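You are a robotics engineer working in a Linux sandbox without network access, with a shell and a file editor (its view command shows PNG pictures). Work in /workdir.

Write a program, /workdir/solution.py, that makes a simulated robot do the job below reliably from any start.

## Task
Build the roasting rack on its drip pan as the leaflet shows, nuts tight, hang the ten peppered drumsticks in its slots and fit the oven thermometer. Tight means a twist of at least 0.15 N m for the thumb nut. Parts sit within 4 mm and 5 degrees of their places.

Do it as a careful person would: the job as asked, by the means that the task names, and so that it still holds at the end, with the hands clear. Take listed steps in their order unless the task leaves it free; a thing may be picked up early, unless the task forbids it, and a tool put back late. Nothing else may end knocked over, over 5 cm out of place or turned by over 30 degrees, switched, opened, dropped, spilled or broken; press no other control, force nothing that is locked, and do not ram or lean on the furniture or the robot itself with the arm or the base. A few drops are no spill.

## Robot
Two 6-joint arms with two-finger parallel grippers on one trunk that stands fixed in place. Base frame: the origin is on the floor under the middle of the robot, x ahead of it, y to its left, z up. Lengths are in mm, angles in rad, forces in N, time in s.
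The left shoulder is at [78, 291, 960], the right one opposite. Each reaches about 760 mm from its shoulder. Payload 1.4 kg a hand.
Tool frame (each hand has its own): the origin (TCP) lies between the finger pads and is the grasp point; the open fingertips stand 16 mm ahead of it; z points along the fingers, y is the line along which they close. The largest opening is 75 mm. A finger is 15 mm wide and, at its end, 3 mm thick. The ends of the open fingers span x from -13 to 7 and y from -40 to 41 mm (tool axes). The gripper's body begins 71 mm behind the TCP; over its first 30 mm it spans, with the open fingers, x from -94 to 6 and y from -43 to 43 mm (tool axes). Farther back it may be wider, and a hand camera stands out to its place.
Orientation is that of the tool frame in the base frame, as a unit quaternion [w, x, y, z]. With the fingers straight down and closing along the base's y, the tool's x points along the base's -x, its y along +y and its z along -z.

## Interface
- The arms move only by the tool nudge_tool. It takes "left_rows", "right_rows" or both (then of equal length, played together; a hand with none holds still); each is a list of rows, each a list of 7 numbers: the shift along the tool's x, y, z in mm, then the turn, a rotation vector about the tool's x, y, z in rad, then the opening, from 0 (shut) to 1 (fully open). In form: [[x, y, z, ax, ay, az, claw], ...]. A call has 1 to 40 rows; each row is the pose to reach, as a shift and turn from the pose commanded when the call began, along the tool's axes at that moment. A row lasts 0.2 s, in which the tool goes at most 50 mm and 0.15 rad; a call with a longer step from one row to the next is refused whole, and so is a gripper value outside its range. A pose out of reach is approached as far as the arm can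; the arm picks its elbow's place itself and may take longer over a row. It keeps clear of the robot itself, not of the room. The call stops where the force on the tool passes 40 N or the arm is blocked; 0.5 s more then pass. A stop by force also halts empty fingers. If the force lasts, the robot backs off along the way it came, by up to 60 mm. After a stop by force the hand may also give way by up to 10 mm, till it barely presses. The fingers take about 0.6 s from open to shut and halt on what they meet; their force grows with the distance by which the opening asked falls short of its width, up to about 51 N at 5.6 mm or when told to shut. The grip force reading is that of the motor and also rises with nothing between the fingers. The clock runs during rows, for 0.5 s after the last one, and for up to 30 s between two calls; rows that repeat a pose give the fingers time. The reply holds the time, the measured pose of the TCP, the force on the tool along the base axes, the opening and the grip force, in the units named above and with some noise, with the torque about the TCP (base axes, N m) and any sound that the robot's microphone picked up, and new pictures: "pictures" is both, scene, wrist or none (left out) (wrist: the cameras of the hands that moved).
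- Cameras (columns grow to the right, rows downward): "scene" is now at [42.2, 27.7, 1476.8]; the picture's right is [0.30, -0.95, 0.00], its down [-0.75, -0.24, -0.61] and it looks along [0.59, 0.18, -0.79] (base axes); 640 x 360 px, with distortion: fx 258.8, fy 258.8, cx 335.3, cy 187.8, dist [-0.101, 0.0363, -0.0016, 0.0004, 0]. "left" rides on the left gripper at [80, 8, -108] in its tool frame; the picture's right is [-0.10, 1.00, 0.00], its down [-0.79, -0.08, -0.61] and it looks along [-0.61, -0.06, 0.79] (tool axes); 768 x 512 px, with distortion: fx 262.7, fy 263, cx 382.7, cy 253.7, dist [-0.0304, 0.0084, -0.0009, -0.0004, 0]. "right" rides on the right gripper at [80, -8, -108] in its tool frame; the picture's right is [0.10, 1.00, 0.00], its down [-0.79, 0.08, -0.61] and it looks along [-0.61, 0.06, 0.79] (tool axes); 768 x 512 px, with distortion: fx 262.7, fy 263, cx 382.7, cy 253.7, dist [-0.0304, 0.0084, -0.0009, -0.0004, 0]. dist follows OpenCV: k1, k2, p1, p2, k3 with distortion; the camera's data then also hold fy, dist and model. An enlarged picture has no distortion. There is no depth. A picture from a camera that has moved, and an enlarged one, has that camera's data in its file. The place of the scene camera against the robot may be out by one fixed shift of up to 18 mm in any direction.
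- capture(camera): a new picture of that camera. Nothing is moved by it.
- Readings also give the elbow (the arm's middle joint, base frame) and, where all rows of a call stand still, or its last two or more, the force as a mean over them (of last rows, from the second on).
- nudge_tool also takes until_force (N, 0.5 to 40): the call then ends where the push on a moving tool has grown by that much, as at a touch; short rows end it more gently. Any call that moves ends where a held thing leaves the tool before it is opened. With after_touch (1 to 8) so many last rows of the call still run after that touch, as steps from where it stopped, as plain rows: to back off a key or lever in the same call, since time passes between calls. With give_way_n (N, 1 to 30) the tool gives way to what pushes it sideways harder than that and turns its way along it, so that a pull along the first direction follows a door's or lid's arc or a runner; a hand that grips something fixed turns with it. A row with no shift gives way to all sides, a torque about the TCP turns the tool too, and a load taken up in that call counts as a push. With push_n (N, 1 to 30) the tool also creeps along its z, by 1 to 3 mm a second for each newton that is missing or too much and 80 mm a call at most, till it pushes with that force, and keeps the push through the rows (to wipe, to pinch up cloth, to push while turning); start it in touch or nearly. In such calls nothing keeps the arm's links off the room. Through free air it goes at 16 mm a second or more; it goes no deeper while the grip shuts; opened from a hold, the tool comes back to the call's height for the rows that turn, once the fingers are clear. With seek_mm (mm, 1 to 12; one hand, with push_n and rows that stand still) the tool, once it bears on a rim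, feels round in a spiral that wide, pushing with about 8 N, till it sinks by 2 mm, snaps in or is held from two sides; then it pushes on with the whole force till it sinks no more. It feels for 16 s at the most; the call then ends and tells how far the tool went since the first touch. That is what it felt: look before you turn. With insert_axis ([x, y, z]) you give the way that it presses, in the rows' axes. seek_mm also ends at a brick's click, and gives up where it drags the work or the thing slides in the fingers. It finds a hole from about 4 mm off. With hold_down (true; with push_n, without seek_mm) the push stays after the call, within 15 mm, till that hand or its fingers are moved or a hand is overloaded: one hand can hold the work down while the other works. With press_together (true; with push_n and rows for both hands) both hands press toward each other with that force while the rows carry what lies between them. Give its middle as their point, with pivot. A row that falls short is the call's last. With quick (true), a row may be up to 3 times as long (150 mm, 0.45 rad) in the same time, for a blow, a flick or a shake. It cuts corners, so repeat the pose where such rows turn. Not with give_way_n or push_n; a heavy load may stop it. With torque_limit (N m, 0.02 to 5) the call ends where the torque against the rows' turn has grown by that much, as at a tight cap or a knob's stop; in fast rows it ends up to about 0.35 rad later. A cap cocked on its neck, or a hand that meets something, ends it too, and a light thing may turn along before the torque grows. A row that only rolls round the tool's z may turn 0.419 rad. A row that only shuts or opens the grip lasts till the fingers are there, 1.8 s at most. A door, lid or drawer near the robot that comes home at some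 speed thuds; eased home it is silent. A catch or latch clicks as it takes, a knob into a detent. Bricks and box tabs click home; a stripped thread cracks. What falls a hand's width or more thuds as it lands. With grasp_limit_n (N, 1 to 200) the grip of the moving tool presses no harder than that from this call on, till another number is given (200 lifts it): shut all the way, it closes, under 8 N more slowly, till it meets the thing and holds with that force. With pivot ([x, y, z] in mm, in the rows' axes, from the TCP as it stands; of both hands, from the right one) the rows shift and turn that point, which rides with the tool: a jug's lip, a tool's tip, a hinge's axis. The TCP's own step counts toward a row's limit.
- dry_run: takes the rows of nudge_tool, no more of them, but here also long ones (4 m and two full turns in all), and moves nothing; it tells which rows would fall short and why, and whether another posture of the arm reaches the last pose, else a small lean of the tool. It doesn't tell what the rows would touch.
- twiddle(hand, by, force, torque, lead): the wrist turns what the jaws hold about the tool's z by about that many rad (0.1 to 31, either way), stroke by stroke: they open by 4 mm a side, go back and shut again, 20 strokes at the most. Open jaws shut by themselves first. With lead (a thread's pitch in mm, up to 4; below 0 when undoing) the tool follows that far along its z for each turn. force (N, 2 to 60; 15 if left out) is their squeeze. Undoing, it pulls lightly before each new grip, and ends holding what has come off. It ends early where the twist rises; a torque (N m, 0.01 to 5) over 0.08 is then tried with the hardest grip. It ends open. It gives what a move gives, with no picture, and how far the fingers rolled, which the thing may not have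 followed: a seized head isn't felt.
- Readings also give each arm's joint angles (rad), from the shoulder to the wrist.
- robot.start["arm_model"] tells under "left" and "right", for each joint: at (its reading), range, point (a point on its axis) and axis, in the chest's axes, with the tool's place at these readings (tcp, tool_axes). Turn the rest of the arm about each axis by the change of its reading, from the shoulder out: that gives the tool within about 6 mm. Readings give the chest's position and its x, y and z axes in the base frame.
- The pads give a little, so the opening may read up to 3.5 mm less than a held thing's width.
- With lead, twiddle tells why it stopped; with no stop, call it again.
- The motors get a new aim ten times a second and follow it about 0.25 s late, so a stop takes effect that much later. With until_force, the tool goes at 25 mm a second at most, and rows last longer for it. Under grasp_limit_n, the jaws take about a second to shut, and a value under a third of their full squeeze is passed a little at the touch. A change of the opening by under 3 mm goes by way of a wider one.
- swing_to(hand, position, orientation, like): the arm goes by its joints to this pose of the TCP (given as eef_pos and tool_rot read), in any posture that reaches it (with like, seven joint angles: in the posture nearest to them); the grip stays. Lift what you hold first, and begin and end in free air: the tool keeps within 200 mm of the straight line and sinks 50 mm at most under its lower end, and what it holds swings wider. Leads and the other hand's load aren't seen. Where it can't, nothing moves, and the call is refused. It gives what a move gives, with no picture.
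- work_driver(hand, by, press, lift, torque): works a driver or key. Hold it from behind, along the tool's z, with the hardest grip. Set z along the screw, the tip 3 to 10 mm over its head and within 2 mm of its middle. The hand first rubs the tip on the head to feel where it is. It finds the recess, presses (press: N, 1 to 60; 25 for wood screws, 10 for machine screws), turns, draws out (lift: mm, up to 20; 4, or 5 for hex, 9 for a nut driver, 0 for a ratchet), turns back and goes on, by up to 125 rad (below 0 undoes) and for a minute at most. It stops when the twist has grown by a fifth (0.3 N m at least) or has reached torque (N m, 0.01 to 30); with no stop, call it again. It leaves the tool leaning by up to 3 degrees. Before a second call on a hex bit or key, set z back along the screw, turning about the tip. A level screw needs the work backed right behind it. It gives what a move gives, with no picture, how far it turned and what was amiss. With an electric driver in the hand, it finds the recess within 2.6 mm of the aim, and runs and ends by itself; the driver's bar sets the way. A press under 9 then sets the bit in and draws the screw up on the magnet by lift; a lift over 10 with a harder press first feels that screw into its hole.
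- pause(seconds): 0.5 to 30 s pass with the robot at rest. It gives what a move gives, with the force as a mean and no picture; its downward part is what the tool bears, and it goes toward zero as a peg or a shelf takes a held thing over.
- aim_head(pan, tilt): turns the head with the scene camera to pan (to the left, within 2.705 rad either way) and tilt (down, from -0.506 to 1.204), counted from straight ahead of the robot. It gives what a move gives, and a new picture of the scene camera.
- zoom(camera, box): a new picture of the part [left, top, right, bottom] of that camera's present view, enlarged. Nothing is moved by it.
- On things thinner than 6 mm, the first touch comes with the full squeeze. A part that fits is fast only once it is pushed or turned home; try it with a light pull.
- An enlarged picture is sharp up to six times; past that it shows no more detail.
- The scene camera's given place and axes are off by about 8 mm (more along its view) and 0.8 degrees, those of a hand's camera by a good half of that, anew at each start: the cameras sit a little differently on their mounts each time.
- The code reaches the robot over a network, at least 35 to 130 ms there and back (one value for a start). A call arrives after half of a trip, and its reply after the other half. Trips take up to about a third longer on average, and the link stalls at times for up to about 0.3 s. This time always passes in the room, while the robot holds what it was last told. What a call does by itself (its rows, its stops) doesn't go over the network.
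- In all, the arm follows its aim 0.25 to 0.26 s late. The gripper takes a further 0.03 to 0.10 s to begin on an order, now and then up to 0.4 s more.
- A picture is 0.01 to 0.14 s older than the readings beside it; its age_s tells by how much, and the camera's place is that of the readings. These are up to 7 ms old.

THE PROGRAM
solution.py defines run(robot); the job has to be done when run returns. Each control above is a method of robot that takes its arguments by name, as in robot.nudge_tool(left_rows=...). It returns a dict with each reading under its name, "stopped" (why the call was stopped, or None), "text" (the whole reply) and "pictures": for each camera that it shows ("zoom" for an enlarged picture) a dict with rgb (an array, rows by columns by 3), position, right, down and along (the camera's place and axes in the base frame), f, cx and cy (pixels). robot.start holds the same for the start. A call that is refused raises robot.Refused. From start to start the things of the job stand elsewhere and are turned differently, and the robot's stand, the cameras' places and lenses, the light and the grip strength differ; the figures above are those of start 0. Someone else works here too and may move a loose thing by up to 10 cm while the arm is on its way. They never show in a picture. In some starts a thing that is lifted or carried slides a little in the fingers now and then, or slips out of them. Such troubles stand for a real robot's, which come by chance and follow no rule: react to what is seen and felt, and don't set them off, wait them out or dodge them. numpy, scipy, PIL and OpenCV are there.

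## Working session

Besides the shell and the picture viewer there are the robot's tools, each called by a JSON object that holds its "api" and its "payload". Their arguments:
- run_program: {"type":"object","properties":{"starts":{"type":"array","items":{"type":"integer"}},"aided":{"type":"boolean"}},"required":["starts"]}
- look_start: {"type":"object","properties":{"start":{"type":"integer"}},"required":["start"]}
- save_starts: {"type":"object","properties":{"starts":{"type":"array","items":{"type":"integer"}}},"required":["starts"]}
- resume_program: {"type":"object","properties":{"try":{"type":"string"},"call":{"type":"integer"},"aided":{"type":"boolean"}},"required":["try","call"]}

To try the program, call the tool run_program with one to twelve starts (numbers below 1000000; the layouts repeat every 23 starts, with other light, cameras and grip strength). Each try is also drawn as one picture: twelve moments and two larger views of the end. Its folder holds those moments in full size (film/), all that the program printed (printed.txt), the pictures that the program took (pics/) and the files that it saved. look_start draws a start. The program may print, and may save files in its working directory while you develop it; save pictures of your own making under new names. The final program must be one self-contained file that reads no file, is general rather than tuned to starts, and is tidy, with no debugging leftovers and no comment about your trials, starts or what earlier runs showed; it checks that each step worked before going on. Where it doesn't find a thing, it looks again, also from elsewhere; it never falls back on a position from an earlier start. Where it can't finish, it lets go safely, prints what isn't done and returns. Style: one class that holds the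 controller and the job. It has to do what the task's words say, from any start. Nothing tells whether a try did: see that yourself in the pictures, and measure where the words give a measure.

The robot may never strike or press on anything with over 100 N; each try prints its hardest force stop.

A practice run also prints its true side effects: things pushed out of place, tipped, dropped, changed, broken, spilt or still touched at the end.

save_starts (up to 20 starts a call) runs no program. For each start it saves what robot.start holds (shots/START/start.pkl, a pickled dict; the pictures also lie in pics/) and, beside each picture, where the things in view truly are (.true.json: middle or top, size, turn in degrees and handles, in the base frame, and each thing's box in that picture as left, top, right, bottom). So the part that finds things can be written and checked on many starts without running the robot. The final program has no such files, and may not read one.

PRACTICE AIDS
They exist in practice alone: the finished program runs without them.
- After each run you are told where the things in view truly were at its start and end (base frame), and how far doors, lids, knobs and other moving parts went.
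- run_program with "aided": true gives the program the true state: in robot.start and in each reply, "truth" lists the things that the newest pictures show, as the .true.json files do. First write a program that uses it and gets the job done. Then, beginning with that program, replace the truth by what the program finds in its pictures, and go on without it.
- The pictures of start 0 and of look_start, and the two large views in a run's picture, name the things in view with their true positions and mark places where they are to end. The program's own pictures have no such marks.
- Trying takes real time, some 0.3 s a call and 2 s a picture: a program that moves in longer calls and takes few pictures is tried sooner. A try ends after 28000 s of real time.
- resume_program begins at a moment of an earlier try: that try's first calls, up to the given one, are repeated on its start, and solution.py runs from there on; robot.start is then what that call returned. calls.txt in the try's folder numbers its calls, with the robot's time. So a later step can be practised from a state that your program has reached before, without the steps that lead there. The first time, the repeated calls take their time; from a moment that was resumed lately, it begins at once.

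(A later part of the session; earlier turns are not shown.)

```bash
cd /workdir/src; cat e_look.py
```

```text
    # Looking

    def landmarks(self, eye):
        """The edges of the kit that show from this place."""
        mat = rectangle_edges((0, 0, MAT_TOP), MAT_HALF, 14, 18)
        mat[faces(eye, mat), 2] = TABLE_TOP + 2
        rim = rectangle_edges((0, 0, PAN_RIM), PAN_HALF, 10, 12)
        sockets = [rectangle_edges((*corner, SOCKET_TOP), (10.5, 10.5), 5) for corner in CORNERS]
        fixed = np.vstack([mat[np.abs(mat[:, 1]) > 100], edges_at(self.pan, np.vstack([rim[~faces(eye, rim)]] + sockets))])
        edges = [fixed[in_sight(eye, fixed[:, :3], self.boxes(skip=UNSEEN))]]
        for part in self.parts:
            if part.pose is not None and part.kind.landmark:
                outline = part_edges(part.kind, part.pose, eye, 4)[::part.kind.landmark]
                edges.append(outline[in_sight(eye, outline[:, :3], self.boxes(skip=UNSEEN + (part,)))])
        return np.vstack(edges)

    def covered(self, camera, view):
        """The view, with what the robot and its load hide of it masked out."""
        for hand, arm in self.arms.items():
            frames = self.shoulder(hand) @ np.array(link_frames(self.joints(hand)))
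            groups = ARM_BALLS + ((1, balls_along((0, 0, 0), (0, 0, 264), 45, 7)), (6, gripper_balls(hand, arm.width)))
            if camera == hand:
                groups = ((6, gripper_balls(hand, arm.width)[:-7]),)
                if arm.part is not None:
                    groups += ((6, part_balls(arm.part.kind, inverse(frames[6]) @ self.held(hand))),)
            for link, balls in groups if camera in (hand, "scene") else ():
                cover(view.mask, view, placed(frames[link], balls[:, :3]), balls[:, 3] + 4)
        return view

    def picture(self, hand):
        picture = self.call("capture", camera=hand)["pictures"][hand]
        self.arms[hand].read = camera_pose(picture) @ inverse(self.arms[hand].mount)
        return self.covered(hand, make_view(picture, self.camera(hand), self.gains[hand]))

    def balance(self, camera, views):
        """Takes the colour cast out of a camera's pictures, by the colour of the mat."""
        border = rectangle_edges((0, 0, MAT_TOP), np.subtract(MAT_HALF, 10), 6, 10)[:, :3]
        border = border[np.abs(border[:, 1]) > 110]
        colours = np.vstack([sample(view.soft, project(view, border))[in_view(view, project(view, border))] for view in views]) + 1
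        self.gains[camera] = self.gains[camera] * np.clip(MAT_COLOUR / np.median(colours / colours[:, 1:2], 0), 0.8, 1.25)

    def zoomed(self, camera, view, middle, half):
        size = np.array(view.image.shape[1::-1], float)
        middle = np.clip(middle, half, size - half)
        window = [int(v) for v in np.r_[middle - half, middle + half]]
        picture = self.call("zoom", camera=camera, box=window)["pictures"]["zoom"]
        return self.covered(camera, make_view(picture, view.pose, self.gains[camera]))

    def enlarged(self, camera, view, points, most=5.0):
        """An enlarged picture of these points, from a camera that has not moved since the view."""
        size = np.array(view.image.shape[1::-1], float)
        pixels = project(view, np.asarray(points, float))
        half = size / 2 * np.clip((np.ptp(pixels, axis=0) / size).max(), 1 / most, 0.9)
        return self.zoomed(camera, view, (pixels.min(0) + pixels.max(0)) / 2, half)

    def panorama(self, points):
        """A sharp picture of these points from the head, joined from enlarged ones."""
        view, times = self.survey(points)[0], 3.6
        size = np.array(view.image.shape[1::-1], float)
        pixels = project(view, np.asarray(points, float))
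        low, high = np.maximum(pixels.min(0), 0), np.minimum(pixels.max(0), size)
        counts = np.ceil((high - low) * times / size * 1.05)
        focal, centre = view.focal * times, (view.centre - low) * times
        image = cv2.warpAffine(view.image, np.c_[times * np.eye(2), -low * times], tuple(int(v) for v in (high - low) * times))
        for tile in np.array(grid(*map(np.arange, counts))).T:
            part = self.zoomed("scene", view, low + (high - low) * (tile + 0.5) / counts, size / 2 / times)
            ratio = focal / part.focal
            cv2.warpAffine(part.image, np.c_[ratio * np.eye(2), centre - ratio * part.centre], image.shape[1::-1], image,
                           cv2.INTER_LINEAR, cv2.BORDER_TRANSPARENT)
        picture = {"rgb": image, "f": focal, "cx": centre[0], "cy": centre[1]}
        return self.covered("scene", make_view(picture, view.pose, self.gains["scene"]))

    def learn_errors(self, hand, slopes, fit):
        """Takes over a fit of some quantities that depend on the arm's errors by these slopes."""
        arm = self.arms[hand]
        expected = slopes @ arm.covariance @ slopes.T
        gain = arm.covariance @ slopes.T @ np.linalg.inv(expected)
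        arm.errors = arm.errors + gain @ fit.values
        arm.covariance = arm.covariance - gain @ (expected - fit.covariance) @ gain.T

    def rough_matches(self, view, edges, spread):
        """A few changes of a camera's pose that put the edges about where the red of the mat ends."""
        best, edges = np.zeros((1, 6)), edges[::len(edges) // 200 + 1]
        for share, blur in ((1.2, 9), (0.45, 5), (0.2, 3), (0.1, 2)):
            changes = best[self.random.integers(len(best), size=4000)]
            changes = changes + share * self.random.multivariate_normal(np.zeros(6), spread, 4000)
            poses = frame(view.pose[:3, 3] + changes[:, :3], turn(changes[:, 3:]) @ view.pose[:3, :3])
            scores = edge_scores(view, edge_field(redness(view), blur), edges_at(view.pose @ inverse(poses), edges))
            best = changes[np.argsort(-scores)[:40]]
        return best[:12:3]

    def look(self, hand):
        """A picture from a hand, matched to the kit; the match corrects the model of the arm."""
        arm = self.arms[hand]
        view = self.picture(hand)
        joints = self.motor_joints(hand)
        if arm.seen_at is not None:
            kept = np.ones(len(arm.errors))
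            kept[PASSING] = np.exp(-0.05 - 2 * np.abs(joints - arm.seen_at).max())
            arm.errors = arm.errors * kept
            arm.covariance = arm.covariance * np.outer(kept, kept) + np.diag((1 - kept ** 2) * ERROR_PRIOR[1] ** 2)
        arm.seen_at = joints
        pose = view.pose = self.camera(hand)
        slopes = np.array([difference(self.camera(hand, arm.errors + 1e-4 * probe), pose) / 1e-4
                           for probe in np.eye(len(arm.errors))]).T
        spread = slopes @ arm.covariance @ slopes.T
        doubt = np.sqrt(np.trace(spread[3:, 3:]) + np.trace(spread[:3, :3]) / 250 ** 2)
        edges = thinned(view, self.landmarks(pose[:3, 3]))

        def attempt(covariance, start, reaches):
            return fit_edges([view], lambda change, _: edges_at(pose @ inverse(nudged(pose, change)), edges),
                             slopes @ covariance @ slopes.T, reaches, start)

        fit = attempt(arm.covariance, None, (5, 3, 2))
        if doubt > 1.0 * DEG:
            fits = [attempt(arm.covariance, start, (7, 5, 3, 2, 2)) for start in self.rough_matches(view, edges, spread)]
            fit = max([fit] + fits, key=lambda each: each.hits)
        elif fit.share < 0.72:
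            wider = arm.covariance.copy()
            wider[PASSING, PASSING] += np.diag(3 * ERROR_PRIOR[1, PASSING]) ** 2
            second = attempt(wider, None, (12, 8, 5, 3, 2))
            if second.hits > max(45, 1.15 * fit.hits) and second.share > 0.55:
                fit, arm.covariance = second, wider
        view.matched = fit.hits >= 35 and fit.share > 0.5
        if view.matched:
            self.learn_errors(hand, slopes, fit)
            view.pose = self.camera(hand)
        return view

    def find_site(self):
        """Finds the mat and the pan with the head camera."""
        for pan, tilt in ((0, 1.0), (0.25, 0.95), (-0.25, 0.95)):
            picture = self.call("aim_head", pan=pan, tilt=tilt)["pictures"]["scene"]
            view = make_view(picture, camera_pose(picture), self.gains["scene"])
            x, y, yaw = grid(np.arange(300, 620, 8), np.arange(-240, 240, 8), np.arange(-12, 13, 2) * DEG)
            sites = frame(np.c_[x, y, 0 * x], spin(2, yaw))
            edges = self.landmarks(np.array([-400, 0, HEAD[2]]))
            site = sites[np.argmax(edge_scores(view, edge_field(redness(view), 3), edges_at(sites, edges[::2])))]
            edges = self.landmarks(placed(inverse(site), [view.pose[:3, 3]])[0])
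            level = site @ frame((0, 0, MAT_TOP))
            fit = fit_edges([view], lambda change, _: edges_at(nudged(level, change) @ frame((0, 0, -MAT_TOP)), edges),
                            [20, 20, 12, 0.7 * DEG, 0.7 * DEG, 3 * DEG], (8, 5, 3, 2, 2))
            if fit.share > 0.5:
                self.site = nudged(site, fit.values * [1, 1, 0, 0, 0, 1])
                self.head_error = frame((0, 0, MAT_TOP)) @ inverse(nudged(level, fit.values)) @ self.site
                view.pose = self.head_error @ inverse(self.site) @ view.pose
                self.balance("scene", [view])
                return
        raise Trouble("the mat with the pan is not in sight")

    def survey(self, points):
        """Turns the head to some points. Gives a plain and an enlarged picture, both matched to the kit."""
        way = placed(self.site, [np.mean(points, 0)])[0] - HEAD
        picture = self.call("aim_head", pan=float(np.arctan2(way[1], way[0])),
                            tilt=float(min(1.2, np.arctan2(-way[2], np.hypot(*way[:2])))))["pictures"]["scene"]
        read = inverse(self.site) @ camera_pose(picture)
        pose = self.head_error @ read
        views = [self.covered("scene", make_view(picture, pose, self.gains["scene"]))]
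        views.append(self.enlarged("scene", views[0], points))
        landmarks = self.landmarks(pose[:3, 3])
        shown = {id(view): thinned(view, landmarks) for view in views}

        def pushed(change):
            return frame((*change[6:8], 0), spin(2, change[8]))

        def shape(change, view):
            edges = shown[id(view)]
            on_pan = (np.abs(edges[:, :2] - self.pan[:2, 3]) < np.add(PAN_HALF, 15)).all(1)
            return edges_at(pose @ inverse(nudged(pose, change)), np.where(on_pan[:, None], edges_at(pushed(change), edges), edges))

        fit = fit_edges(views, shape, [3, 3, 3, 0.3 * DEG, 0.3 * DEG, 0.3 * DEG, 2, 2, 0.7 * DEG], (5, 3, 2, 2))
        if fit.hits >= 40:
            views[0].pose = views[1].pose = nudged(pose, fit.values)
            self.head_error = views[0].pose @ inverse(read)
            if np.linalg.norm(fit.values[6:] * [1, 1, 150]) > 2.5:
                self.move_pan(pushed(fit.values))
        return views

    def move_pan(self, motion):
        """Records that the pan, with all that is fitted on it, has been pushed by this motion."""
        self.pan = motion @ self.pan
        for part in self.parts:
            if part.fitted:
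                part.pose = motion @ part.pose
        (x, y), low = PAN_HALF, TABLE_TOP
        self.obstacles["pan"] = ([block((-x, -y, low), (x, y, PAN_FLOOR), self.pan)]
                                 + [block((-x, side - 2, low), (x, side + 2, PAN_RIM), self.pan) for side in (2 - y, y - 2)]
                                 + [block((end - 2, -y, low), (end + 2, y, PAN_RIM), self.pan) for end in (2 - x, x - 2)])
        self.obstacles["sockets"] = [block((*corner - 10.5, low), (*corner + 10.5, SOCKET_TOP), self.pan) for corner in CORNERS]

    def calibrate(self, hand):
        """Shows the kit to a hand's camera from several postures, then finds the fingers in its pictures."""
        arm, inward = self.arms[hand], MIRROR[hand]
        way = -self.shoulder(hand)[:2, 3]
        self.set_jaws(hand, FULL_OPENING)
        for attempt in range(3):
            arm.errors, arm.covariance, views = ERROR_PRIOR[0].copy(), np.diag(ERROR_PRIOR[1] ** 2), []
            for aside, out, height, lean, roll, tilt in np.roll(VIEWPOINTS, attempt, 0):
                heading = np.arctan2(way[1], way[0]) - inward * aside * DEG
                origin = self.shoulder(hand)[:3, 3] * [1, 1, 0] + (out * np.cos(heading), out * np.sin(heading), height)
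                pose = frame(origin, pointing(heading, lean * DEG) @ spin(0, inward * tilt * DEG) @ spin(2, -inward * roll * DEG))
                if self.strain(hand, pose[None, None], self.boxes(), FULL_OPENING, least=5)[0] < np.inf:
                    self.travel(hand, pose)
                    views.append(self.look(hand))
            if sum(view.matched for view in views) >= max(4, len(views) - 1) and self.find_fingers(hand, views):
                self.balance(hand, views)
                return
        raise Trouble("the %s hand's camera could not be matched to the kit" % hand)

    def find_fingers(self, hand, views):
        arm = self.arms[hand]
        mount, edges = nudged(arm.mount, arm.errors[MOUNT]), finger_edges(arm.width)
        views = [Record(**{**vars(view), "pose": mount, "mask": None}) for view in views]
        shifts = np.array(grid(*[np.arange(-9, 9.1, 1.2)] * 3)).T
        start = shifts[np.argmax(sum(edge_scores(view, edge_field(view.soft, 1.5), edges_at(frame(-shifts), edges)) for view in views))]
        fit = fit_edges(views, lambda change, _: edges_at(mount @ inverse(nudged(mount, change)), edges),
                        arm.covariance[MOUNT, MOUNT], (3, 2, 2), np.r_[start, 0, 0, 0])
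        if fit.share > 0.5:
            self.learn_errors(hand, np.eye(len(arm.errors))[MOUNT], fit)
        return fit.share > 0.5
```

```bash
cd /workdir/src; cat f_find.py h_job.py z_run.py
```

```text
    # Finding the parts

    def known(self, kind, fitted=False):
        return [part for part in self.parts if part.kind is kind and part.fitted == fitted and part.pose is not None]

    def missing(self, kind):
        return kind.count - sum(part.kind is kind for part in self.parts)

    def occupant(self, kind, goal, fitted=True):
        """The part of this kind that stands at a goal, if any."""
        return next((part for part in self.known(kind, fitted)
                     if part.pose[2, 2] > 0.9 and np.linalg.norm(part.pose[:3, 3] - goal[:3, 3]) < 26), None)

    def forget(self, parts):
        self.parts = [part for part in self.parts if not any(part is other for other in parts)]

    def ground(self, low, high, step=4.0):
        """Spots on whatever a part can lie on, between two corners."""
        x, y = grid(*(np.arange(max(low[k], TABLE[0][k]), min(high[k], TABLE[1][k]), step) for k in (0, 1)))

        def within(half):
            return (np.abs(x) < half[0]) & (np.abs(y) < half[1])

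        spots = np.c_[x, y, np.select([within(PAN_HALF), within(MAT_HALF)], [PAN_FLOOR, MAT_TOP], TABLE_TOP)]
        if self.known(PLATE, fitted=True):
            spots = np.vstack([spots, spots[within(PLATE_HALF)] * [1, 1, 0] + PLATE_TOP * UP])
        return spots[distances(spots + 20 * UP, self.obstacles["leaflet"]) > 0]

    def unexplained(self, view, but):
        """The view with the pan's edges and the parts on record, but for these, masked out."""
        walls = np.vstack([rectangle_edges((0, 0, z), np.subtract(PAN_HALF, inward), 4, 10)
                           for z, inward in ((PAN_RIM, 1), (PAN_RIM - 8, 3), (PAN_FLOOR, 7), (MAT_TOP, 2))])
        balls = np.vstack([np.c_[walls[:, :3], np.full(len(walls), 4.5)], np.c_[CORNERS, np.full((4, 2), (770, 18))]])
        balls = balls[in_sight(view.pose[:3, 3], balls[:, :3], self.plate_boxes())]
        balls[:, :3] = placed(self.pan, balls[:, :3])
        for part in self.parts:
            if part.pose is not None and not any(part is other for other in but) and not (part.kind is PLATE and part.fitted):
                balls = np.vstack([balls, part_balls(part.kind, part.pose) + [0, 0, 0, 3 + 12 * (part.kind is PLATE)]])
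        return Record(**{**vars(view), "mask": cover(view.mask.copy(), view, balls[:, :3], balls[:, 3])})

    def plate_boxes(self):
        return [each for plate in self.known(PLATE, fitted=True) for each in part_boxes(PLATE, plate.pose)]

    def sighted(self, view, kind, spots, rests, most, but=()):
        """Fits of parts in a view that are neither on record, but for these, nor in each other's way."""
        others, found = self.boxes(skip=FIXTURES + tuple(but)), []
        spots = spots[in_sight(view.pose[:3, 3], spots + 12 * UP, self.plate_boxes())]
        view = self.unexplained(view, tuple(but) + (tuple(self.known(POST)) if kind is LEG else ()))
        for fit in search(view, kind, spots, rests, self.random, most):
            balls = part_balls(kind, fit.pose)
            if fit.score > 0.33 and fit.share > 0.55 and (distances(balls[:, :3], others) > 0.4 * balls[:, 3]).all():
                found.append(fit)
                others = others + part_boxes(kind, fit.pose)
        return found[:most]

    def take_stock(self, view, kind, spots):
        """Puts the missing parts of a kind that a view shows on record."""
        for rests in (kind.rests[:1], kind.rests) if kind is LEG else (kind.rests,):
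            for fit in self.sighted(view, kind, spots, rests, self.missing(kind)) if self.missing(kind) else ():
                self.parts.append(Record(kind=kind, pose=fit.pose, fitted=False, tight=False, score=fit.score))

    def overview(self, kinds):
        """Looks over the table with the head, for the missing parts of these kinds."""
        self.park()
        view = self.panorama(corners_of((*np.subtract(TABLE[0], 25), TABLE_TOP), (*TABLE[1], TABLE_TOP + 40)))
        for kind in kinds:
            spots = self.ground(*TABLE)
            for name, spot in self.vain_spots:
                spots = spots[(np.linalg.norm(spots[:, :2] - spot[:2], axis=1) > 20) | (name != kind.name)]
            self.take_stock(view, kind, spots)

    def aim_hand(self, point, aside=0.0):
        """Brings a hand's camera to where it sees a point from about this far aside; returns that hand, if any."""
        turned_by, lean, distance = grid(np.arange(-90, 91, 15) * DEG, np.arange(-20, 50, 15) * DEG, (200, 260, 320))
        options = []
        for hand in HANDS:
            way = point - self.shoulder(hand)[:3, 3]
            eyes = self.arms[hand].mount[:3, 3] + distance[:, None] * np.array([-0.35, 0, 0.94])
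            tools = frame(point, pointing(np.arctan2(way[1], way[0]) + turned_by, lean)) @ frame(-eyes)
            costs = self.strain(hand, tools[:, None], self.boxes(), FULL_OPENING, least=7.9)
            costs += 2 * np.abs(turned_by - aside) + np.abs(lean) + distance / 200 + np.linalg.norm(way) / 300
            options.append((costs.min(), hand, tools[costs.argmin()]))
        cost, hand, tool = min(options, key=lambda option: option[0])
        if cost == np.inf:
            return None
        self.park(but=hand)
        self.arms[hand].opening = FULL_OPENING
        self.travel(hand, tool)
        return hand

    def find(self, kinds):
        """Looks for the missing parts of these kinds: with the head, then with the hands from all sides."""
        if any(self.missing(kind) for kind in kinds):
            self.overview(kinds)
        for y, x, aside in zip(*grid((-430, -200, 0, 200, 430), (150, -90), (-0.8, 0.8))):
            hand = any(self.missing(kind) for kind in kinds) and self.aim_hand(np.array([x, y, MAT_TOP]), aside)
            if hand:
                view = self.look(hand)
                for kind in kinds:
                    self.take_stock(view, kind, self.ground((x - 170, y - 170), (x + 170, y + 170)))

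    def close_look(self, hand, part):
        """Finds a part again from the hand above it; False if it is not near its place on record."""
        kind, view, middle = part.kind, self.look(hand), middle_of(part.kind, part.pose)
        near = self.enlarged(hand, view, surroundings(kind, part.pose, 14))
        fits = [refit(near, kind, part.pose, resting_spread(kind), self.boxes(skip=UNSEEN + (part,)), self.random)]
        if kind in (NUT, THERMOMETER):
            spots = self.ground(middle - 14, middle + 14, 2)
            fits += search(near, kind, spots[np.abs(spots[:, 2] - middle[2]) < 45], kind.rests, self.random, 1)
        scores = pose_scores(near, edge_field(near.soft, near.scale), kind, np.array([fit.pose for fit in fits]), 2.5)
        fit = fits[np.argmax(scores + [fit.share for fit in fits])]
        if fit.share > 0.55:
            part.pose = fit.pose
            return True
        for fit in self.sighted(view, kind, self.ground(middle - 130, middle + 130), kind.rests, 1, but=(part,)):
            part.pose = fit.pose
            return False
        self.vain_spots.append((kind.name, middle))
        self.forget([part])
        raise Trouble("a %s is no longer where it was" % kind.name)

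    def sight_plate(self, view, pose, doubt):
        """Fits the plate in a new picture from the head, which has not moved since the view; the doubt is that of its height."""
        near = self.enlarged("scene", view, placed(pose, corners_of((-170, -85, 0), (170, 85, 0))))
        return refit(near, PLATE, pose, np.diag([3, 3, doubt, doubt / 150, doubt / 150, 0.03]) ** 2, (), self.random)

    def check_hold(self, hand):
        """Measures how the part lies between the fingers."""
        self.check_grip(hand)
        arm = self.arms[hand]
        kind, view = arm.part.kind, self.look(hand)
        tool, fingers = self.tool(hand), finger_boxes(arm.width)
        hold = inverse(tool) @ self.held(hand)
        near = self.enlarged(hand, view, surroundings(kind, tool @ hold, 22 if kind is LEG else 10))
        near = Record(**{**vars(near), "pose": inverse(tool) @ view.pose, "mask": None})
        # The part can slide along the pads, most of all downward, and turn about the point where they meet it.
        lever = middle_of(kind, hold) - [0, 0, 8]
        slopes = np.block([[np.eye(3), np.cross(np.eye(3), lever).T], [np.zeros((3, 3)), np.eye(3)]])
        spread = slopes @ np.diag([1.5, 0.7, 1.5, 0.012, kind.play, 0.02]) ** 2 @ slopes.T
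        fit = refit(near, kind, hold, spread, fingers, self.random)
        for slip in range(-6, 28 if kind is LEG else 10, 3) if fit.share < 0.85 else ():
            slipped = fit_part([near], kind, shifted(hold, -slip * tool[2, :3] * [1, 0, 1]), spread, fingers)
            fit = slipped if slipped.share > fit.share + 0.06 else fit
        if fit.share > 0.45:
            arm.hold = fit.pose
        return fit

    def sight_fitted(self, part, camera, view):
        """Fits a part that should be in its place, from a camera that has not moved since the view."""
        kind = part.kind
        near = self.enlarged(camera, view, surroundings(kind, part.pose, 12))
        return refit(near, kind, part.pose, np.diag(kind.doubt) ** 2, self.boxes(skip=UNSEEN + (part,)), self.random)

    def rack_view(self):
        self.park()
        return self.survey(placed(self.pan, corners_of((-170, -95, PAN_FLOOR), (170, 95, PLATE_TOP + 20))))[0]

    def confirm(self, part, goal, camera, view=None):
        """Makes sure that a part is in its place; what one camera doubts, the other kind of camera settles."""
        kind = part.kind

        def miss(fit):
            offset = (fit.pose[:3, 3] - goal[:3, 3]) * [1, 1, kind is not NUT]
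            return np.linalg.norm(offset) if fit.share > 0.5 else np.inf

        fit = self.sight_fitted(part, camera, view or self.look(camera))
        if miss(fit) > PLACE_TOLERANCE:
            other = "scene" if camera in HANDS else self.aim_hand(placed(part.pose, [kind.holds.heights[0] * UP])[0])
            if other:
                fit = min(fit, self.sight_fitted(part, other, self.rack_view() if other == "scene" else self.look(other)), key=miss)
        if miss(fit) == np.inf:
            self.forget([part])
            raise Trouble("a %s is not in its place" % kind.name)
        if miss(fit) > PLACE_TOLERANCE and kind is not NUT:
            part.pose, part.fitted = fit.pose, False
            raise Trouble("a %s sits %.1f mm off its place" % (kind.name, miss(fit)))
        return fit

    # The job

    def get_ready(self):
        """Finds the kit and measures the errors of both arms."""
        self.parts, self.obstacles, self.site = [], {}, np.eye(4)
        for hand in HANDS:
            pose = self.tool(hand)
            pose[2, 3] = max(pose[2, 3], 1005)
            self.slide(hand, pose, step=30)
        self.park()
        self.find_site()
        self.obstacles = {
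            "ground": [block((-240, -620, 600), (600, 620, TABLE_TOP)), block((*np.negative(MAT_HALF), 700), (*MAT_HALF, MAT_TOP))],
            "leaflet": [block((212, -230, 700), (400, 230, 1010))],
            "robot": robot_boxes(inverse(self.site) @ frame(np.mean(list(SHOULDER.values()), 0)))}
        self.move_pan(np.eye(4))
        self.overview((PLATE, DRUMSTICK, LEG, POST, THERMOMETER))
        self.obstacles["holders"] = [box(leg.pose @ frame((0, 0, 9)), (12, 12, 9)) for leg in self.known(LEG) if leg.pose[2, 2] > 0.9]
        self.obstacles["unexplored"] = [block((-210, -600, 700), (600, 600, 920))]
        for hand in HANDS:
            self.calibrate(hand)
            self.park()
        del self.obstacles["unexplored"]
        self.obstacles["robot"] = robot_boxes(frame(np.mean([self.shoulder(hand)[:3, 3] for hand in HANDS], 0), self.site[:3, :3].T))

    def push_in(self, kind, goal):
        """Fits a leg, a nut or the thermometer, which go into their places from above."""
        hand, tool = self.bring(kind, goal)
        self.mate(hand, goal, tool)
        self.confirm(self.let_go(hand, goal, fitted=True), goal, hand)

    def fit_plate(self, goal):
        """Puts the plate over the four studs, with the head's camera watching it."""
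        on_studs, view = shifted(goal, STUD_LENGTH * UP), self.rack_view()
        hand, tool = self.bring(PLATE, goal)
        arm = self.arms[hand]
        self.travel(hand, shifted(self.carrying(hand, on_studs, tool), 16 * UP))
        fit = self.sight_plate(view, self.held(hand), 2.5)
        for attempt in range(10):
            self.check_grip(hand)
            if fit.share > 0.5:
                arm.hold = inverse(self.tool(hand)) @ fit.pose
            tool = self.carrying(hand, on_studs, tool)
            self.slide(hand, shifted(self.tool(hand), max(0, on_studs[2, 3] + 7 - self.held(hand)[2, 3]) * UP), step=4, learn=False)
            self.settle(hand, shifted(tool, 5 * UP), 0.8, placed(arm.hold, np.c_[CORNERS, np.zeros(4)]), height=0.2)
            height = self.lower(hand, tool, 5)
            if height > -3.5 and attempt:
                self.stir(hand, shifted(tool, -4 * UP), 2.5, 0.008)
                height = self.lower(hand, tool, 6)
            if height < -3.5 and self.lower(hand, shifted(tool, -STUD_LENGTH * UP), 10) < 8:
                plate = self.let_go(hand, goal, fitted=True)
                self.confirm(plate, goal, "scene", self.rack_view())
                self.forget(self.known(THERMOMETER))
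                return
            pose = self.held(hand)
            pose[2, 3] = on_studs[2, 3]
            fit = self.sight_plate(view, pose, 0.4)
        raise Trouble("the plate does not go over the studs")

    def hang_drumstick(self, goal):
        """Slides a drumstick's shank into its slot from the side, and sets its knuckle down on the plate."""
        hand, tool = self.bring(DRUMSTICK, goal)
        arm, outward = self.arms[hand], np.sign(goal[1, 3]) * goal[:3, 1]
        if np.linalg.norm(self.held(hand)[:3, 3] - goal[:3, 3]) < 35:
            tool = self.tool(hand)
        else:
            self.glide(hand, shifted(self.carrying(hand, goal, tool), 62 * outward + 10 * UP))
            self.check_hold(hand)
            mouth = shifted(self.carrying(hand, goal, tool), 38 * outward + 9 * UP)
            self.slide(hand, mouth, step=8)
            self.settle(hand, mouth, 2.2, height=0.6)
        tool = self.carrying(hand, goal, tool)
        self.slide(hand, shifted(tool, 6 * UP), step=6)
        self.settle(hand, shifted(tool, 5 * UP), 1.0, [knuckle_of(arm.hold)], height=0.3)
        self.lower(hand, tool, 0.5)
        self.check_grip(hand)
        pose = frame(goal[:3, 3], spin(2, heading_of(tool)))
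        self.confirm(self.let_go(hand, pose, fitted=True), goal, hand)

    def done(self, kind, place):
        part = self.occupant(kind, self.pan @ frame(place))
        return part is not None and (kind is not NUT or part.tight)

    def fit(self, kind, place):
        """Does one step of the leaflet."""
        if not self.occupant(kind, self.pan @ frame(place)):
            self.find((NUT, THERMOMETER) if kind is NUT else (kind,))
            goal = self.pan @ frame(place)
            if kind is PLATE:
                self.fit_plate(goal)
            elif kind is DRUMSTICK:
                self.hang_drumstick(goal)
            else:
                self.push_in(kind, shifted(goal, THREAD_LENGTH * UP) if kind is NUT else goal)
        if kind is NUT:
            goal = self.pan @ frame(place)
            self.tighten(self.occupant(NUT, goal), goal)
            self.rack_view()

    def inspect(self):
        """Looks over the finished rack; a part that is not in its place goes off the record of what is done."""
        for kind, place in STEPS[len(CORNERS):]:
            goal = self.pan @ frame(place)
            if self.occupant(kind, goal):
                self.confirm(self.occupant(kind, goal), goal, "scene", self.rack_view())
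        self.park()

    def insist(self, step, *arguments):
        """Does a step, and after a trouble clears the hands and does it again."""
        for attempts_left in reversed(range(ATTEMPTS)):
            try:
                return step(*arguments)
            except self.troubles:
                self.recover()
                if not attempts_left:
                    raise

    def complete(self):
        for kind, place in STEPS:
            if not self.done(kind, place):
                self.insist(self.fit, kind, place)

    def work(self):
        try:
            self.insist(self.get_ready)
            self.complete()
            for _ in range(ATTEMPTS):
                with suppress(*self.troubles):
                    self.inspect()
                    print("The rack is built, with its nuts tight, the drumsticks hung and the thermometer fitted.")
                    return
                self.complete()
            raise Trouble("the rack does not pass its last inspection")
        except self.troubles as trouble:
            left = [kind.name for kind, place in STEPS if not self.done(kind, place)]
            print("Stopped, since %s. Not done: %s." % (trouble, ", ".join("%d %s" % (left.count(name), name) for name in dict.fromkeys(left))))


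def run(robot):
    RackBuilder(robot).work()
```

```bash
cd /workdir/src; cat g_handle.py
```

```text
    # Handling

    def backed_off(self, tools, distance):
        """Tool poses drawn back, half along the fingers and half upward."""
        return shifted(tools, distance * unit(UP - tools[..., :3, 2]))

    def awkwardness(self, tools):
        """The camera has to look down on the work, and level jaws are best."""
        return 30 * np.maximum(tools[..., 2, :3] @ CAMERA_AXIS + 0.4, 0) ** 2 + 2 * np.abs(tools[..., 2, 1])

    def hold_costs(self, kind, poses, skip=(), rise=32):
        """For each pose of a part, and each hold of either hand: the cost of that hold, and the tool's pose."""
        holds = kind.holds
        alike = poses[:, None] @ frame(axes=spin(2, np.arange(kind.alike) * 2 * np.pi / kind.alike))
        tools = alike[:, None] @ holds.tools[:, None]
        widths = np.broadcast_to(holds.widths[:, None], tools.shape[:3])
        likely = (tools[..., 2, 2] < -0.1) & (np.abs(tools[..., 2, 1]) < 0.55) & np.isfinite(holds.costs)[:, None]
        boxes, results = self.boxes(skip=skip), []
        for hand in HANDS:
            costs = np.full(tools.shape[:3], np.inf)
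            for k, width in zip(*grid(np.arange(len(poses)), np.unique(holds.widths))):
                chosen = likely[k] & (widths[k] == width)
                if chosen.any():
                    some = tools[k, chosen]
                    ways = np.stack([some, shifted(some, rise * UP), self.backed_off(some, 50)], 1)
                    costs[k, chosen] = self.strain(hand, ways, boxes, width + JAW_ROOM) + self.awkwardness(some)
            best = costs.argmin(2)
            results.append((costs.min(2) + holds.costs / 2, np.take_along_axis(tools, best[..., None, None, None], 2)[:, :, 0]))
        return [np.concatenate(each, 1) for each in zip(*results)]

    def slot_costs(self, goal, skip):
        """The same for a drumstick in its slot. It swings in the fingers, so every hold leads to the hand's best pose."""
        heading, lean = grid(np.arange(0, 360, 7.5) * DEG, np.arange(0, 80, 10) * DEG)
        tools = knuckle_holds(knuckle_of(goal), heading, lean)
        outside = shifted(tools, (0, 60 * np.sign(goal[1, 3]), 9))
        ways = np.stack([shifted(tools, 7 * UP), outside, self.backed_off(tools, 50)], 1)
        costs = np.array([self.strain(hand, ways, self.boxes(skip=skip), 28 + JAW_ROOM) for hand in HANDS])
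        costs += self.awkwardness(tools) + 3 * np.abs(np.cos(heading))
        count = len(DRUMSTICK.holds.costs)
        return np.repeat(costs.min(1), count)[None], np.repeat(tools[costs.argmin(1)], count, 0)[None]

    def stops(self, kind, goal):
        """Poses in which a part can be set down on its way to a goal."""
        if kind is LEG:
            sockets = self.pan @ frame(np.c_[CORNERS, np.full(4, PAN_FLOOR)])
            return np.array([socket for socket in sockets if np.linalg.norm(socket - goal) > 10
                             and not self.occupant(LEG, socket) and not self.occupant(LEG, socket, fitted=False)])
        if kind not in (NUT, THERMOMETER):
            return ()
        spots = np.c_[np.array(grid(np.arange(-120, 121, 30), np.arange(-390, 391, 30))).T, np.full(9 * 27, MAT_TOP)]
        spots = spots[distances(spots + 12 * UP, self.boxes(skip=("ground", "robot"))) > (40 if kind is NUT else 70)]
        chosen = []
        for hand, out in zip(*grid(HANDS, (260, 360, 460))) if len(spots) else ():
            reach = np.linalg.norm(spots[:, :2] - self.shoulder(hand)[:2, 3], axis=1)
            chosen.append(np.argmin(np.abs(reach - out) + 0.15 * np.abs(spots[:, 1]) + 500 * (spots[:, 1] * MIRROR[hand] > 0)))
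        poses = [posed(kind, spot + height * UP, spin(2, heading * DEG) @ spin(1, tilt * DEG))
                 for spot in spots[sorted(set(chosen))] for tilt, height, headings in kind.rests[:2]
                 for heading in range(0, 360, 30 if tilt else 360)]
        return np.array(poses + [self.pan @ frame((x, 0, PLATE_TOP)) for x in (-100, -55, 55) if kind is NUT])

    def next_move(self, kind, goal):
        """The first move that takes a part to a goal: the part, the hand, its hold and pose, and where it goes next.

        Where no one hold serves well all the way, the part is set down at stops and taken anew."""
        holds, astray = kind.holds, self.occupant(kind, goal, fitted=False)
        parts, skip = ([astray], (astray,)) if astray else (self.known(kind), ())
        if not parts:
            raise Trouble("no %s is in sight" % kind.name)
        taking, tools = map(np.concatenate, zip(*(self.hold_costs(kind, part.pose[None], (part,)) for part in parts)))
        if kind is DRUMSTICK:
            (onward,), (ends,) = self.slot_costs(goal, skip)
            taking += [[5.0 * (part.pose[1, 3] * goal[1, 3] < 0)] for part in parts]
        else:
            (onward,), (ends,) = self.hold_costs(kind, goal[None], skip, kind.depth + kind.hover)
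        places, final = np.repeat(goal[None], len(onward), 0), np.ones(len(onward), bool)
        stops = self.stops(kind, goal)
        if len(stops) and taking.min() + onward.min() + 2 * REGRASP_COST < (taking + onward).min():
            costs, halts = self.hold_costs(kind, stops, rise=45 if kind is LEG else 32)
            # A part that is set down one step off its resting tilt settles by itself.
            runs = np.arange(len(onward)).reshape(-1, 36)
            steps = np.array([np.roll(runs, step, 1).ravel() for step in (0, 1, -1)])
            askew = np.array([0, 3, 3] if kind is not LEG else [0, np.inf, np.inf])[:, None]
            for _ in range(3):
                setting = costs[:, steps] + askew + (costs + onward).min(1)[:, None, None] + REGRASP_COST
                stop, step = np.divmod(setting.reshape(-1, len(onward)).argmin(0), 3)
                better = np.flatnonzero(setting.min((0, 1)) < onward)
                onward[better], places[better], final[better] = setting.min((0, 1))[better], stops[stop[better]], False
                ends[better] = halts[stop[better], steps[step[better], better]]
        which, best = divmod(np.argmin(taking + onward), len(onward))
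        if taking[which, best] + onward[best] == np.inf:
            raise Trouble("no %s is within reach" % kind.name)
        hand, k = divmod(best, len(holds.costs))
        return Record(part=parts[which], hand=HANDS[hand], tool=tools[which, best], height=holds.heights[k], width=holds.widths[k],
                      end=ends[best], place=places[best], final=final[best], cost=taking[which, best] + onward[best])

    def lift_way(self, hand, kind, pose):
        """Tool poses that lift a part off its pose. A drumstick is drawn up over its thick end till it hangs."""
        tool = self.tool(hand)
        if kind is not DRUMSTICK or pose[2, 2] > 0.7:
            way = shifted(tool, np.linspace(0, kind.lift, kind.lift // 8 + 2)[:, None] * UP)
            return way[np.cumprod(self.margin(hand, self.solve(hand, way)) > 0.02).astype(bool)]
        knuckle = knuckle_of(pose)
        inward, outward = unit((self.shoulder(hand)[:3, 3] - knuckle) * [1, 1, 0]), unit(pose[:3, 2] * [-1, -1, 0])
        pull, aside, lean = grid((0, 30, 60, 90), np.arange(-30, 31, 15) * DEG, np.arange(-10, 50, 10) * DEG)
        ends = knuckle_holds(knuckle + 75 * outward + 162 * UP + pull[:, None] * inward, heading_of(tool) + aside, lean)
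        changes = np.array([difference(end, tool) for end in ends])
        ways = np.array([[nudged(tool, change * share ** np.array([1.6, 1.6, 1, 1, 1, 1])) for share in np.linspace(0, 1, 17)]
                         for change in changes])
        costs = self.strain(hand, ways[:, 2::2], self.boxes(), 28, least=0.5)
        costs += pull / 40 + 2 * np.abs(aside) + np.linalg.norm(changes[:, 3:], axis=1)
        if costs.min() == np.inf:
            raise Trouble("there is no room to lift a drumstick")
        return ways[costs.argmin()]

    def pick_up(self, move):
        """Takes a part as planned; False if it turns out to lie elsewhere."""
        hand, part, kind = move.hand, move.part, move.part.kind
        arm, planned = self.arms[hand], part.pose
        self.park(but=hand)
        arm.opening = move.width + JAW_ROOM
        self.travel(hand, self.backed_off(move.tool, 50))
        if not self.close_look(hand, part):
            return False
        grip = frame(move.height * UP)
        shift, (old, new) = (part.pose @ grip - planned @ grip)[:3, 3], (planned[:3, 2], part.pose[:3, 2])
        if np.linalg.norm(shift) > 10 or old @ new < np.cos(9 * DEG):
            return False
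        yaw = np.cross(old, new)[2] if abs(old[2]) < 0.9 else difference(part.pose, planned)[5] * (kind.alike < 8)
        tool = nudged(move.tool, np.r_[shift * [1, 1, 0.5], 0, 0, yaw])
        self.slide(hand, self.backed_off(tool, 12), step=16)
        self.slide(hand, tool, step=5)
        self.settle(hand, tool, 1.4)
        width = self.set_jaws(hand, 0, kind.squeeze)
        if not -4.5 < width - move.width < 3 or width < 0.4:
            raise Trouble("the fingers shut to %.1f mm on a %s" % (width, kind.name))
        # The pads centre the part and square it up.
        hold = inverse(self.tool(hand)) @ part.pose @ grip
        hold[1, 3] = 0
        squared = hold[1, :3] * ([1, 1, 0] if kind is not LEG else np.abs(hold[1, :3]) > 0.7)
        arm.hold = nudged(hold, np.r_[0, 0, 0, np.cross(hold[:3, :3] @ squared, [0, 1, 0])]) @ inverse(grip)
        arm.source, part.pose = part.pose, None
        try:
            arm.lifted = self.lift_way(hand, kind, arm.source)
        except Trouble:
            part.pose = arm.source
            raise
        arm.part, arm.grip_width = part, width
        self.follow(hand, self.solve(hand, arm.lifted))
        self.check_grip(hand)
        return True

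    def check_grip(self, hand):
        arm = self.arms[hand]
        if arm.width < 0.6 * arm.grip_width:
            name = arm.part.kind.name
            self.forget([arm.part])
            arm.part = None
            raise Trouble("a %s slipped out of the fingers" % name)

    def carrying(self, hand, place, tool):
        """The tool pose, near this one, that puts the held part at a place."""
        arm = self.arms[hand]
        if arm.part.kind is DRUMSTICK:
            return shifted(tool, knuckle_of(place) - knuckle_of(tool @ arm.hold))
        sector = 2 * np.pi / arm.part.kind.alike
        about = (inverse(place) @ tool @ arm.hold)[:2, :2]
        about = np.arctan2(about[1, 0] - about[0, 1], about[0, 0] + about[1, 1])
        about = about if sector < 0.5 else np.round(about / sector) * sector
        return place @ frame(axes=spin(2, about)) @ inverse(arm.hold)

    def let_go(self, hand, pose, fitted=False):
        """Opens the fingers, with the arm's push taken off first, and draws the hand back. Returns the part."""
        arm = self.arms[hand]
        self.slide(hand, self.tool(hand), learn=False)
        part, arm.part = arm.part, None
        part.pose, part.fitted = pose, fitted
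        self.draw_back(hand)
        return part

    def draw_back(self, hand):
        arm = self.arms[hand]
        if arm.opening == 0:
            self.set_jaws(hand, arm.width + JAW_ROOM, 200)
        way = self.solve(hand, self.backed_off(self.tool(hand), np.array([0, 4, 14, 26, 38, 50])[:, None]))
        self.follow(hand, way[np.cumprod(np.isfinite(way).all(1)).astype(bool)])

    def set_down(self, hand, tool, place):
        self.travel(hand, shifted(tool, 25 * UP))
        self.check_grip(hand)
        self.look(hand)
        self.lower(hand, tool, 3)
        self.let_go(hand, place)

    def lower(self, hand, tool, beyond):
        """Goes down to a tool pose and presses on by some way; returns how far above the pose the part stays."""
        self.slide(hand, shifted(tool, -beyond * UP), step=4, learn=False)
        return ((self.tool(hand) - tool) @ self.arms[hand].hold[:, 3])[2]

    def stir(self, hand, tool, radius, twist=0.0, turns=3):
        """Feels round a tool pose in a widening spiral, and comes back to it."""
        share = np.linspace(0.03, 1, 10 * turns)
        angle = 2 * np.pi * turns * share + self.random.uniform(0, 2 * np.pi)
        size = np.sqrt(share)[:, None]
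        changes = size * np.c_[radius * np.cos(angle), radius * np.sin(angle), np.zeros((len(share), 3)), twist * np.sin(1.6 * angle)]
        poses = [nudged(tool, change) for change in changes] + [nudged(tool, -0.4 * changes[-1]), tool]
        self.follow(hand, self.solve(hand, np.array(poses)), learn=False)

    def mate(self, hand, place, tool):
        """Lowers the held part to its place, which it has to slip into or over."""
        arm, kind = self.arms[hand], self.arms[hand].part.kind

        def hovering():
            tools = shifted(self.carrying(hand, place, tool), np.linspace(kind.depth + 6, kind.depth + kind.hover, 6)[:, None] * UP)
            return tools[np.count_nonzero(self.margin(hand, self.solve(hand, tools[1:])) > 0.03)]

        self.travel(hand, hovering())
        for attempt in range(5):
            self.check_hold(hand)
            tool = self.carrying(hand, place, tool)
            above = shifted(tool, (kind.depth + 4) * UP)
            self.slide(hand, above, step=5)
            if self.settle(hand, above, 0.9, [arm.hold[:3, 3]], height=0.3) < 4 and self.feel_in(hand, tool, kind.depth, 2.5 + attempt):
                return
            self.slide(hand, hovering(), step=6, learn=False)
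        raise Trouble("a %s does not go into its place" % kind.name)

    def feel_in(self, hand, tool, depth, radius):
        """From just above: feels for the opening within a radius, then pushes the part home. True if it gets there."""
        height = self.lower(hand, shifted(tool, depth * UP), 6) + depth
        if height > depth - 3:
            self.stir(hand, shifted(tool, (depth - 7) * UP), radius)
            height = ((self.tool(hand) - tool) @ self.arms[hand].hold[:, 3])[2]
        if height > depth - 3:
            return False
        tool = shifted(tool, np.clip(difference(self.tool(hand), tool)[:3], -3, 3) * [1, 1, 0])
        height = self.lower(hand, tool, 6)
        if height > 2.5:
            self.stir(hand, shifted(tool, -9 * UP), 2.5, turns=2)
            height = self.lower(hand, tool, 9)
        return height < 2.5

    def bring(self, kind, goal):
        """Picks up a part with a hold that serves at the goal; returns the hand and the tool's pose there."""
        for _ in range(10):
            move = self.next_move(kind, goal)
            if not self.pick_up(move):
                continue
            if move.final:
                return move.hand, move.end
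            if kind is LEG:
                self.mate(move.hand, move.place, move.end)
                self.let_go(move.hand, move.place)
            else:
                self.set_down(move.hand, move.end, move.place)
        raise Trouble("a %s cannot be got into a hold that serves" % kind.name)

    def put_back(self, hand):
        """Returns the held part to where it was taken from."""
        arm = self.arms[hand]
        self.check_grip(hand)
        if arm.part.kind is LEG and arm.source[2, 2] > 0.9:
            self.mate(hand, arm.source, arm.lifted[0])
        else:
            self.glide(hand, arm.lifted[-1])
            self.follow(hand, self.solve(hand, arm.lifted[::-1]), learn=False)
        self.let_go(hand, arm.source)

    def recover(self):
        """Gets both hands empty and clear of the work."""
        for hand, arm in self.arms.items():
            for _ in range(2):
                with suppress(*self.troubles):
                    if arm.part is not None:
                        self.put_back(hand)
            if arm.part is not None:
                self.forget([arm.part])
                arm.part = None
            with suppress(*self.troubles):
                if arm.opening == 0 or self.clearance(hand, self.joints(hand), self.boxes(), arm.width) < 10:
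                    self.draw_back(hand)
        with suppress(*self.troubles):
            self.park()

    # Screwing

    def stroke_plan(self, nut):
        """The hand, its lean and the two headings of the longest clockwise stroke round a nut on its stud."""
        seated, plans = shifted(nut.pose, (PLATE_TOP - nut.pose[2, 3]) * UP), []
        for hand, lean in zip(*grid(HANDS, np.arange(0, 70, 10) * DEG)):
            way = seated[:3, 3] - self.shoulder(hand)[:3, 3]
            headings = np.arctan2(way[1], way[0]) + np.arange(93, -94, -3) * DEG
            ways = shifted(nut_holds(seated, headings, lean)[:, None], np.array([[4], [12]]) * UP)
            free = np.isfinite(self.strain(hand, ways, self.boxes(skip=(nut,)), NUT_OPENING, least=3))
            free &= self.margin(hand, self.solve(hand, ways)).min(1) > 0.15
            plans += [Record(hand=str(hand), lean=lean, first=headings[start], last=headings[end - 1])
                      for start, end in np.flatnonzero(np.diff(np.r_[0, free, 0])).reshape(-1, 2) if end > start + 4]
        if not plans:
            raise Trouble("no hand can turn a nut")
        return max(plans, key=lambda plan: plan.first - plan.last - 0.8 * plan.lean)

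    def go_round(self, plan, nut, heading, step, **options):
        """Swings the tool round a nut to a heading; returns the reply and how far the tool is off the nut's axis."""
        hand, middle = plan.hand, (plan.first + plan.last) / 2
        now = middle + (heading_of(self.tool(hand)) - middle + np.pi) % (2 * np.pi) - np.pi
        count = int(abs(heading - now) / step) + 1
        shares = np.r_[0.4, np.arange(1, count) + 0.2, count, count + 0.4] / (count + 0.4)
        reply = self.follow(hand, self.solve(hand, nut_holds(nut.pose, now + (heading - now) * shares, plan.lean)), **options)
        tool = self.tool(hand)
        return reply, np.linalg.norm((tool - nut_holds(nut.pose, heading_of(tool), plan.lean))[:2] @ [-2, 0, 9, 1])

    def turn_nut(self, plan, nut, angle, force, torque, step):
        """Turns a nut down by an angle, stroke by stroke, in steps of this size. True once it resists with the torque."""
        hand, resists = plan.hand, False
        while angle > 0.05 and not resists:
            self.go_round(plan, nut, plan.first, 0.3, opening=NUT_OPENING, quick=True)
            self.settle(hand, nut_holds(nut.pose, plan.first, plan.lean), 1.7, tries=3)
            if not 18 < self.set_jaws(hand, 0, force) < 27:
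                raise Trouble("the fingers miss a nut")
            span = min(angle, plan.first - plan.last)
            count = int(span / (12 * step)) + 1
            for heading in plan.first - span * np.arange(1, count + 1) / count:
                nut.pose = shifted(nut.pose, -min(span / count / (2 * np.pi), nut.pose[2, 3] - PLATE_TOP) * UP)
                reply, aside = self.go_round(plan, nut, heading, step, learn=False, torque_limit=torque, quick=step > 0.14)
                if reply["stopped"] or aside > 5:
                    resists = bool(reply["stopped"])
                    self.set_jaws(hand, NUT_OPENING)
                    break
            angle -= span
        if self.arms[hand].opening == 0:
            self.set_jaws(hand, NUT_OPENING)
        return resists

    def tighten(self, nut, goal):
        """Runs a nut down its stud, watching its height, until it is seated and resists a twist well over the one asked for."""
        plan = self.stroke_plan(nut)
        hand, resists = plan.hand, False
        for attempt in range(16):
            if np.linalg.norm(self.tool(hand)[:3, 3] - nut.pose[:3, 3]) > 40 or not attempt:
                self.park(but=hand)
                self.arms[hand].opening = NUT_OPENING
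                self.travel(hand, self.backed_off(nut_holds(nut.pose, plan.first, plan.lean), 25))
                self.look(hand)
                self.slide(hand, nut_holds(nut.pose, plan.first, plan.lean), step=6)
            height = nut.pose[2, 3] - PLATE_TOP
            if resists and height < 0.9 and self.turn_nut(plan, nut, 0.45, *FINAL_TURN):
                nut.tight = True
                self.draw_back(hand)
                return
            if height > 1.4:
                resists = self.turn_nut(plan, nut, 2 * np.pi * min(height - 1, 2), *RUNNING_TURN)
            else:
                resists = self.turn_nut(plan, nut, 2 * np.pi, *SEATING_TURN)
            height = np.clip(self.confirm(nut, goal, hand).pose[2, 3] - PLATE_TOP, 0, THREAD_LENGTH + 1)
            nut.pose = shifted(goal, height * UP)
        raise Trouble("a nut does not come tight")
```

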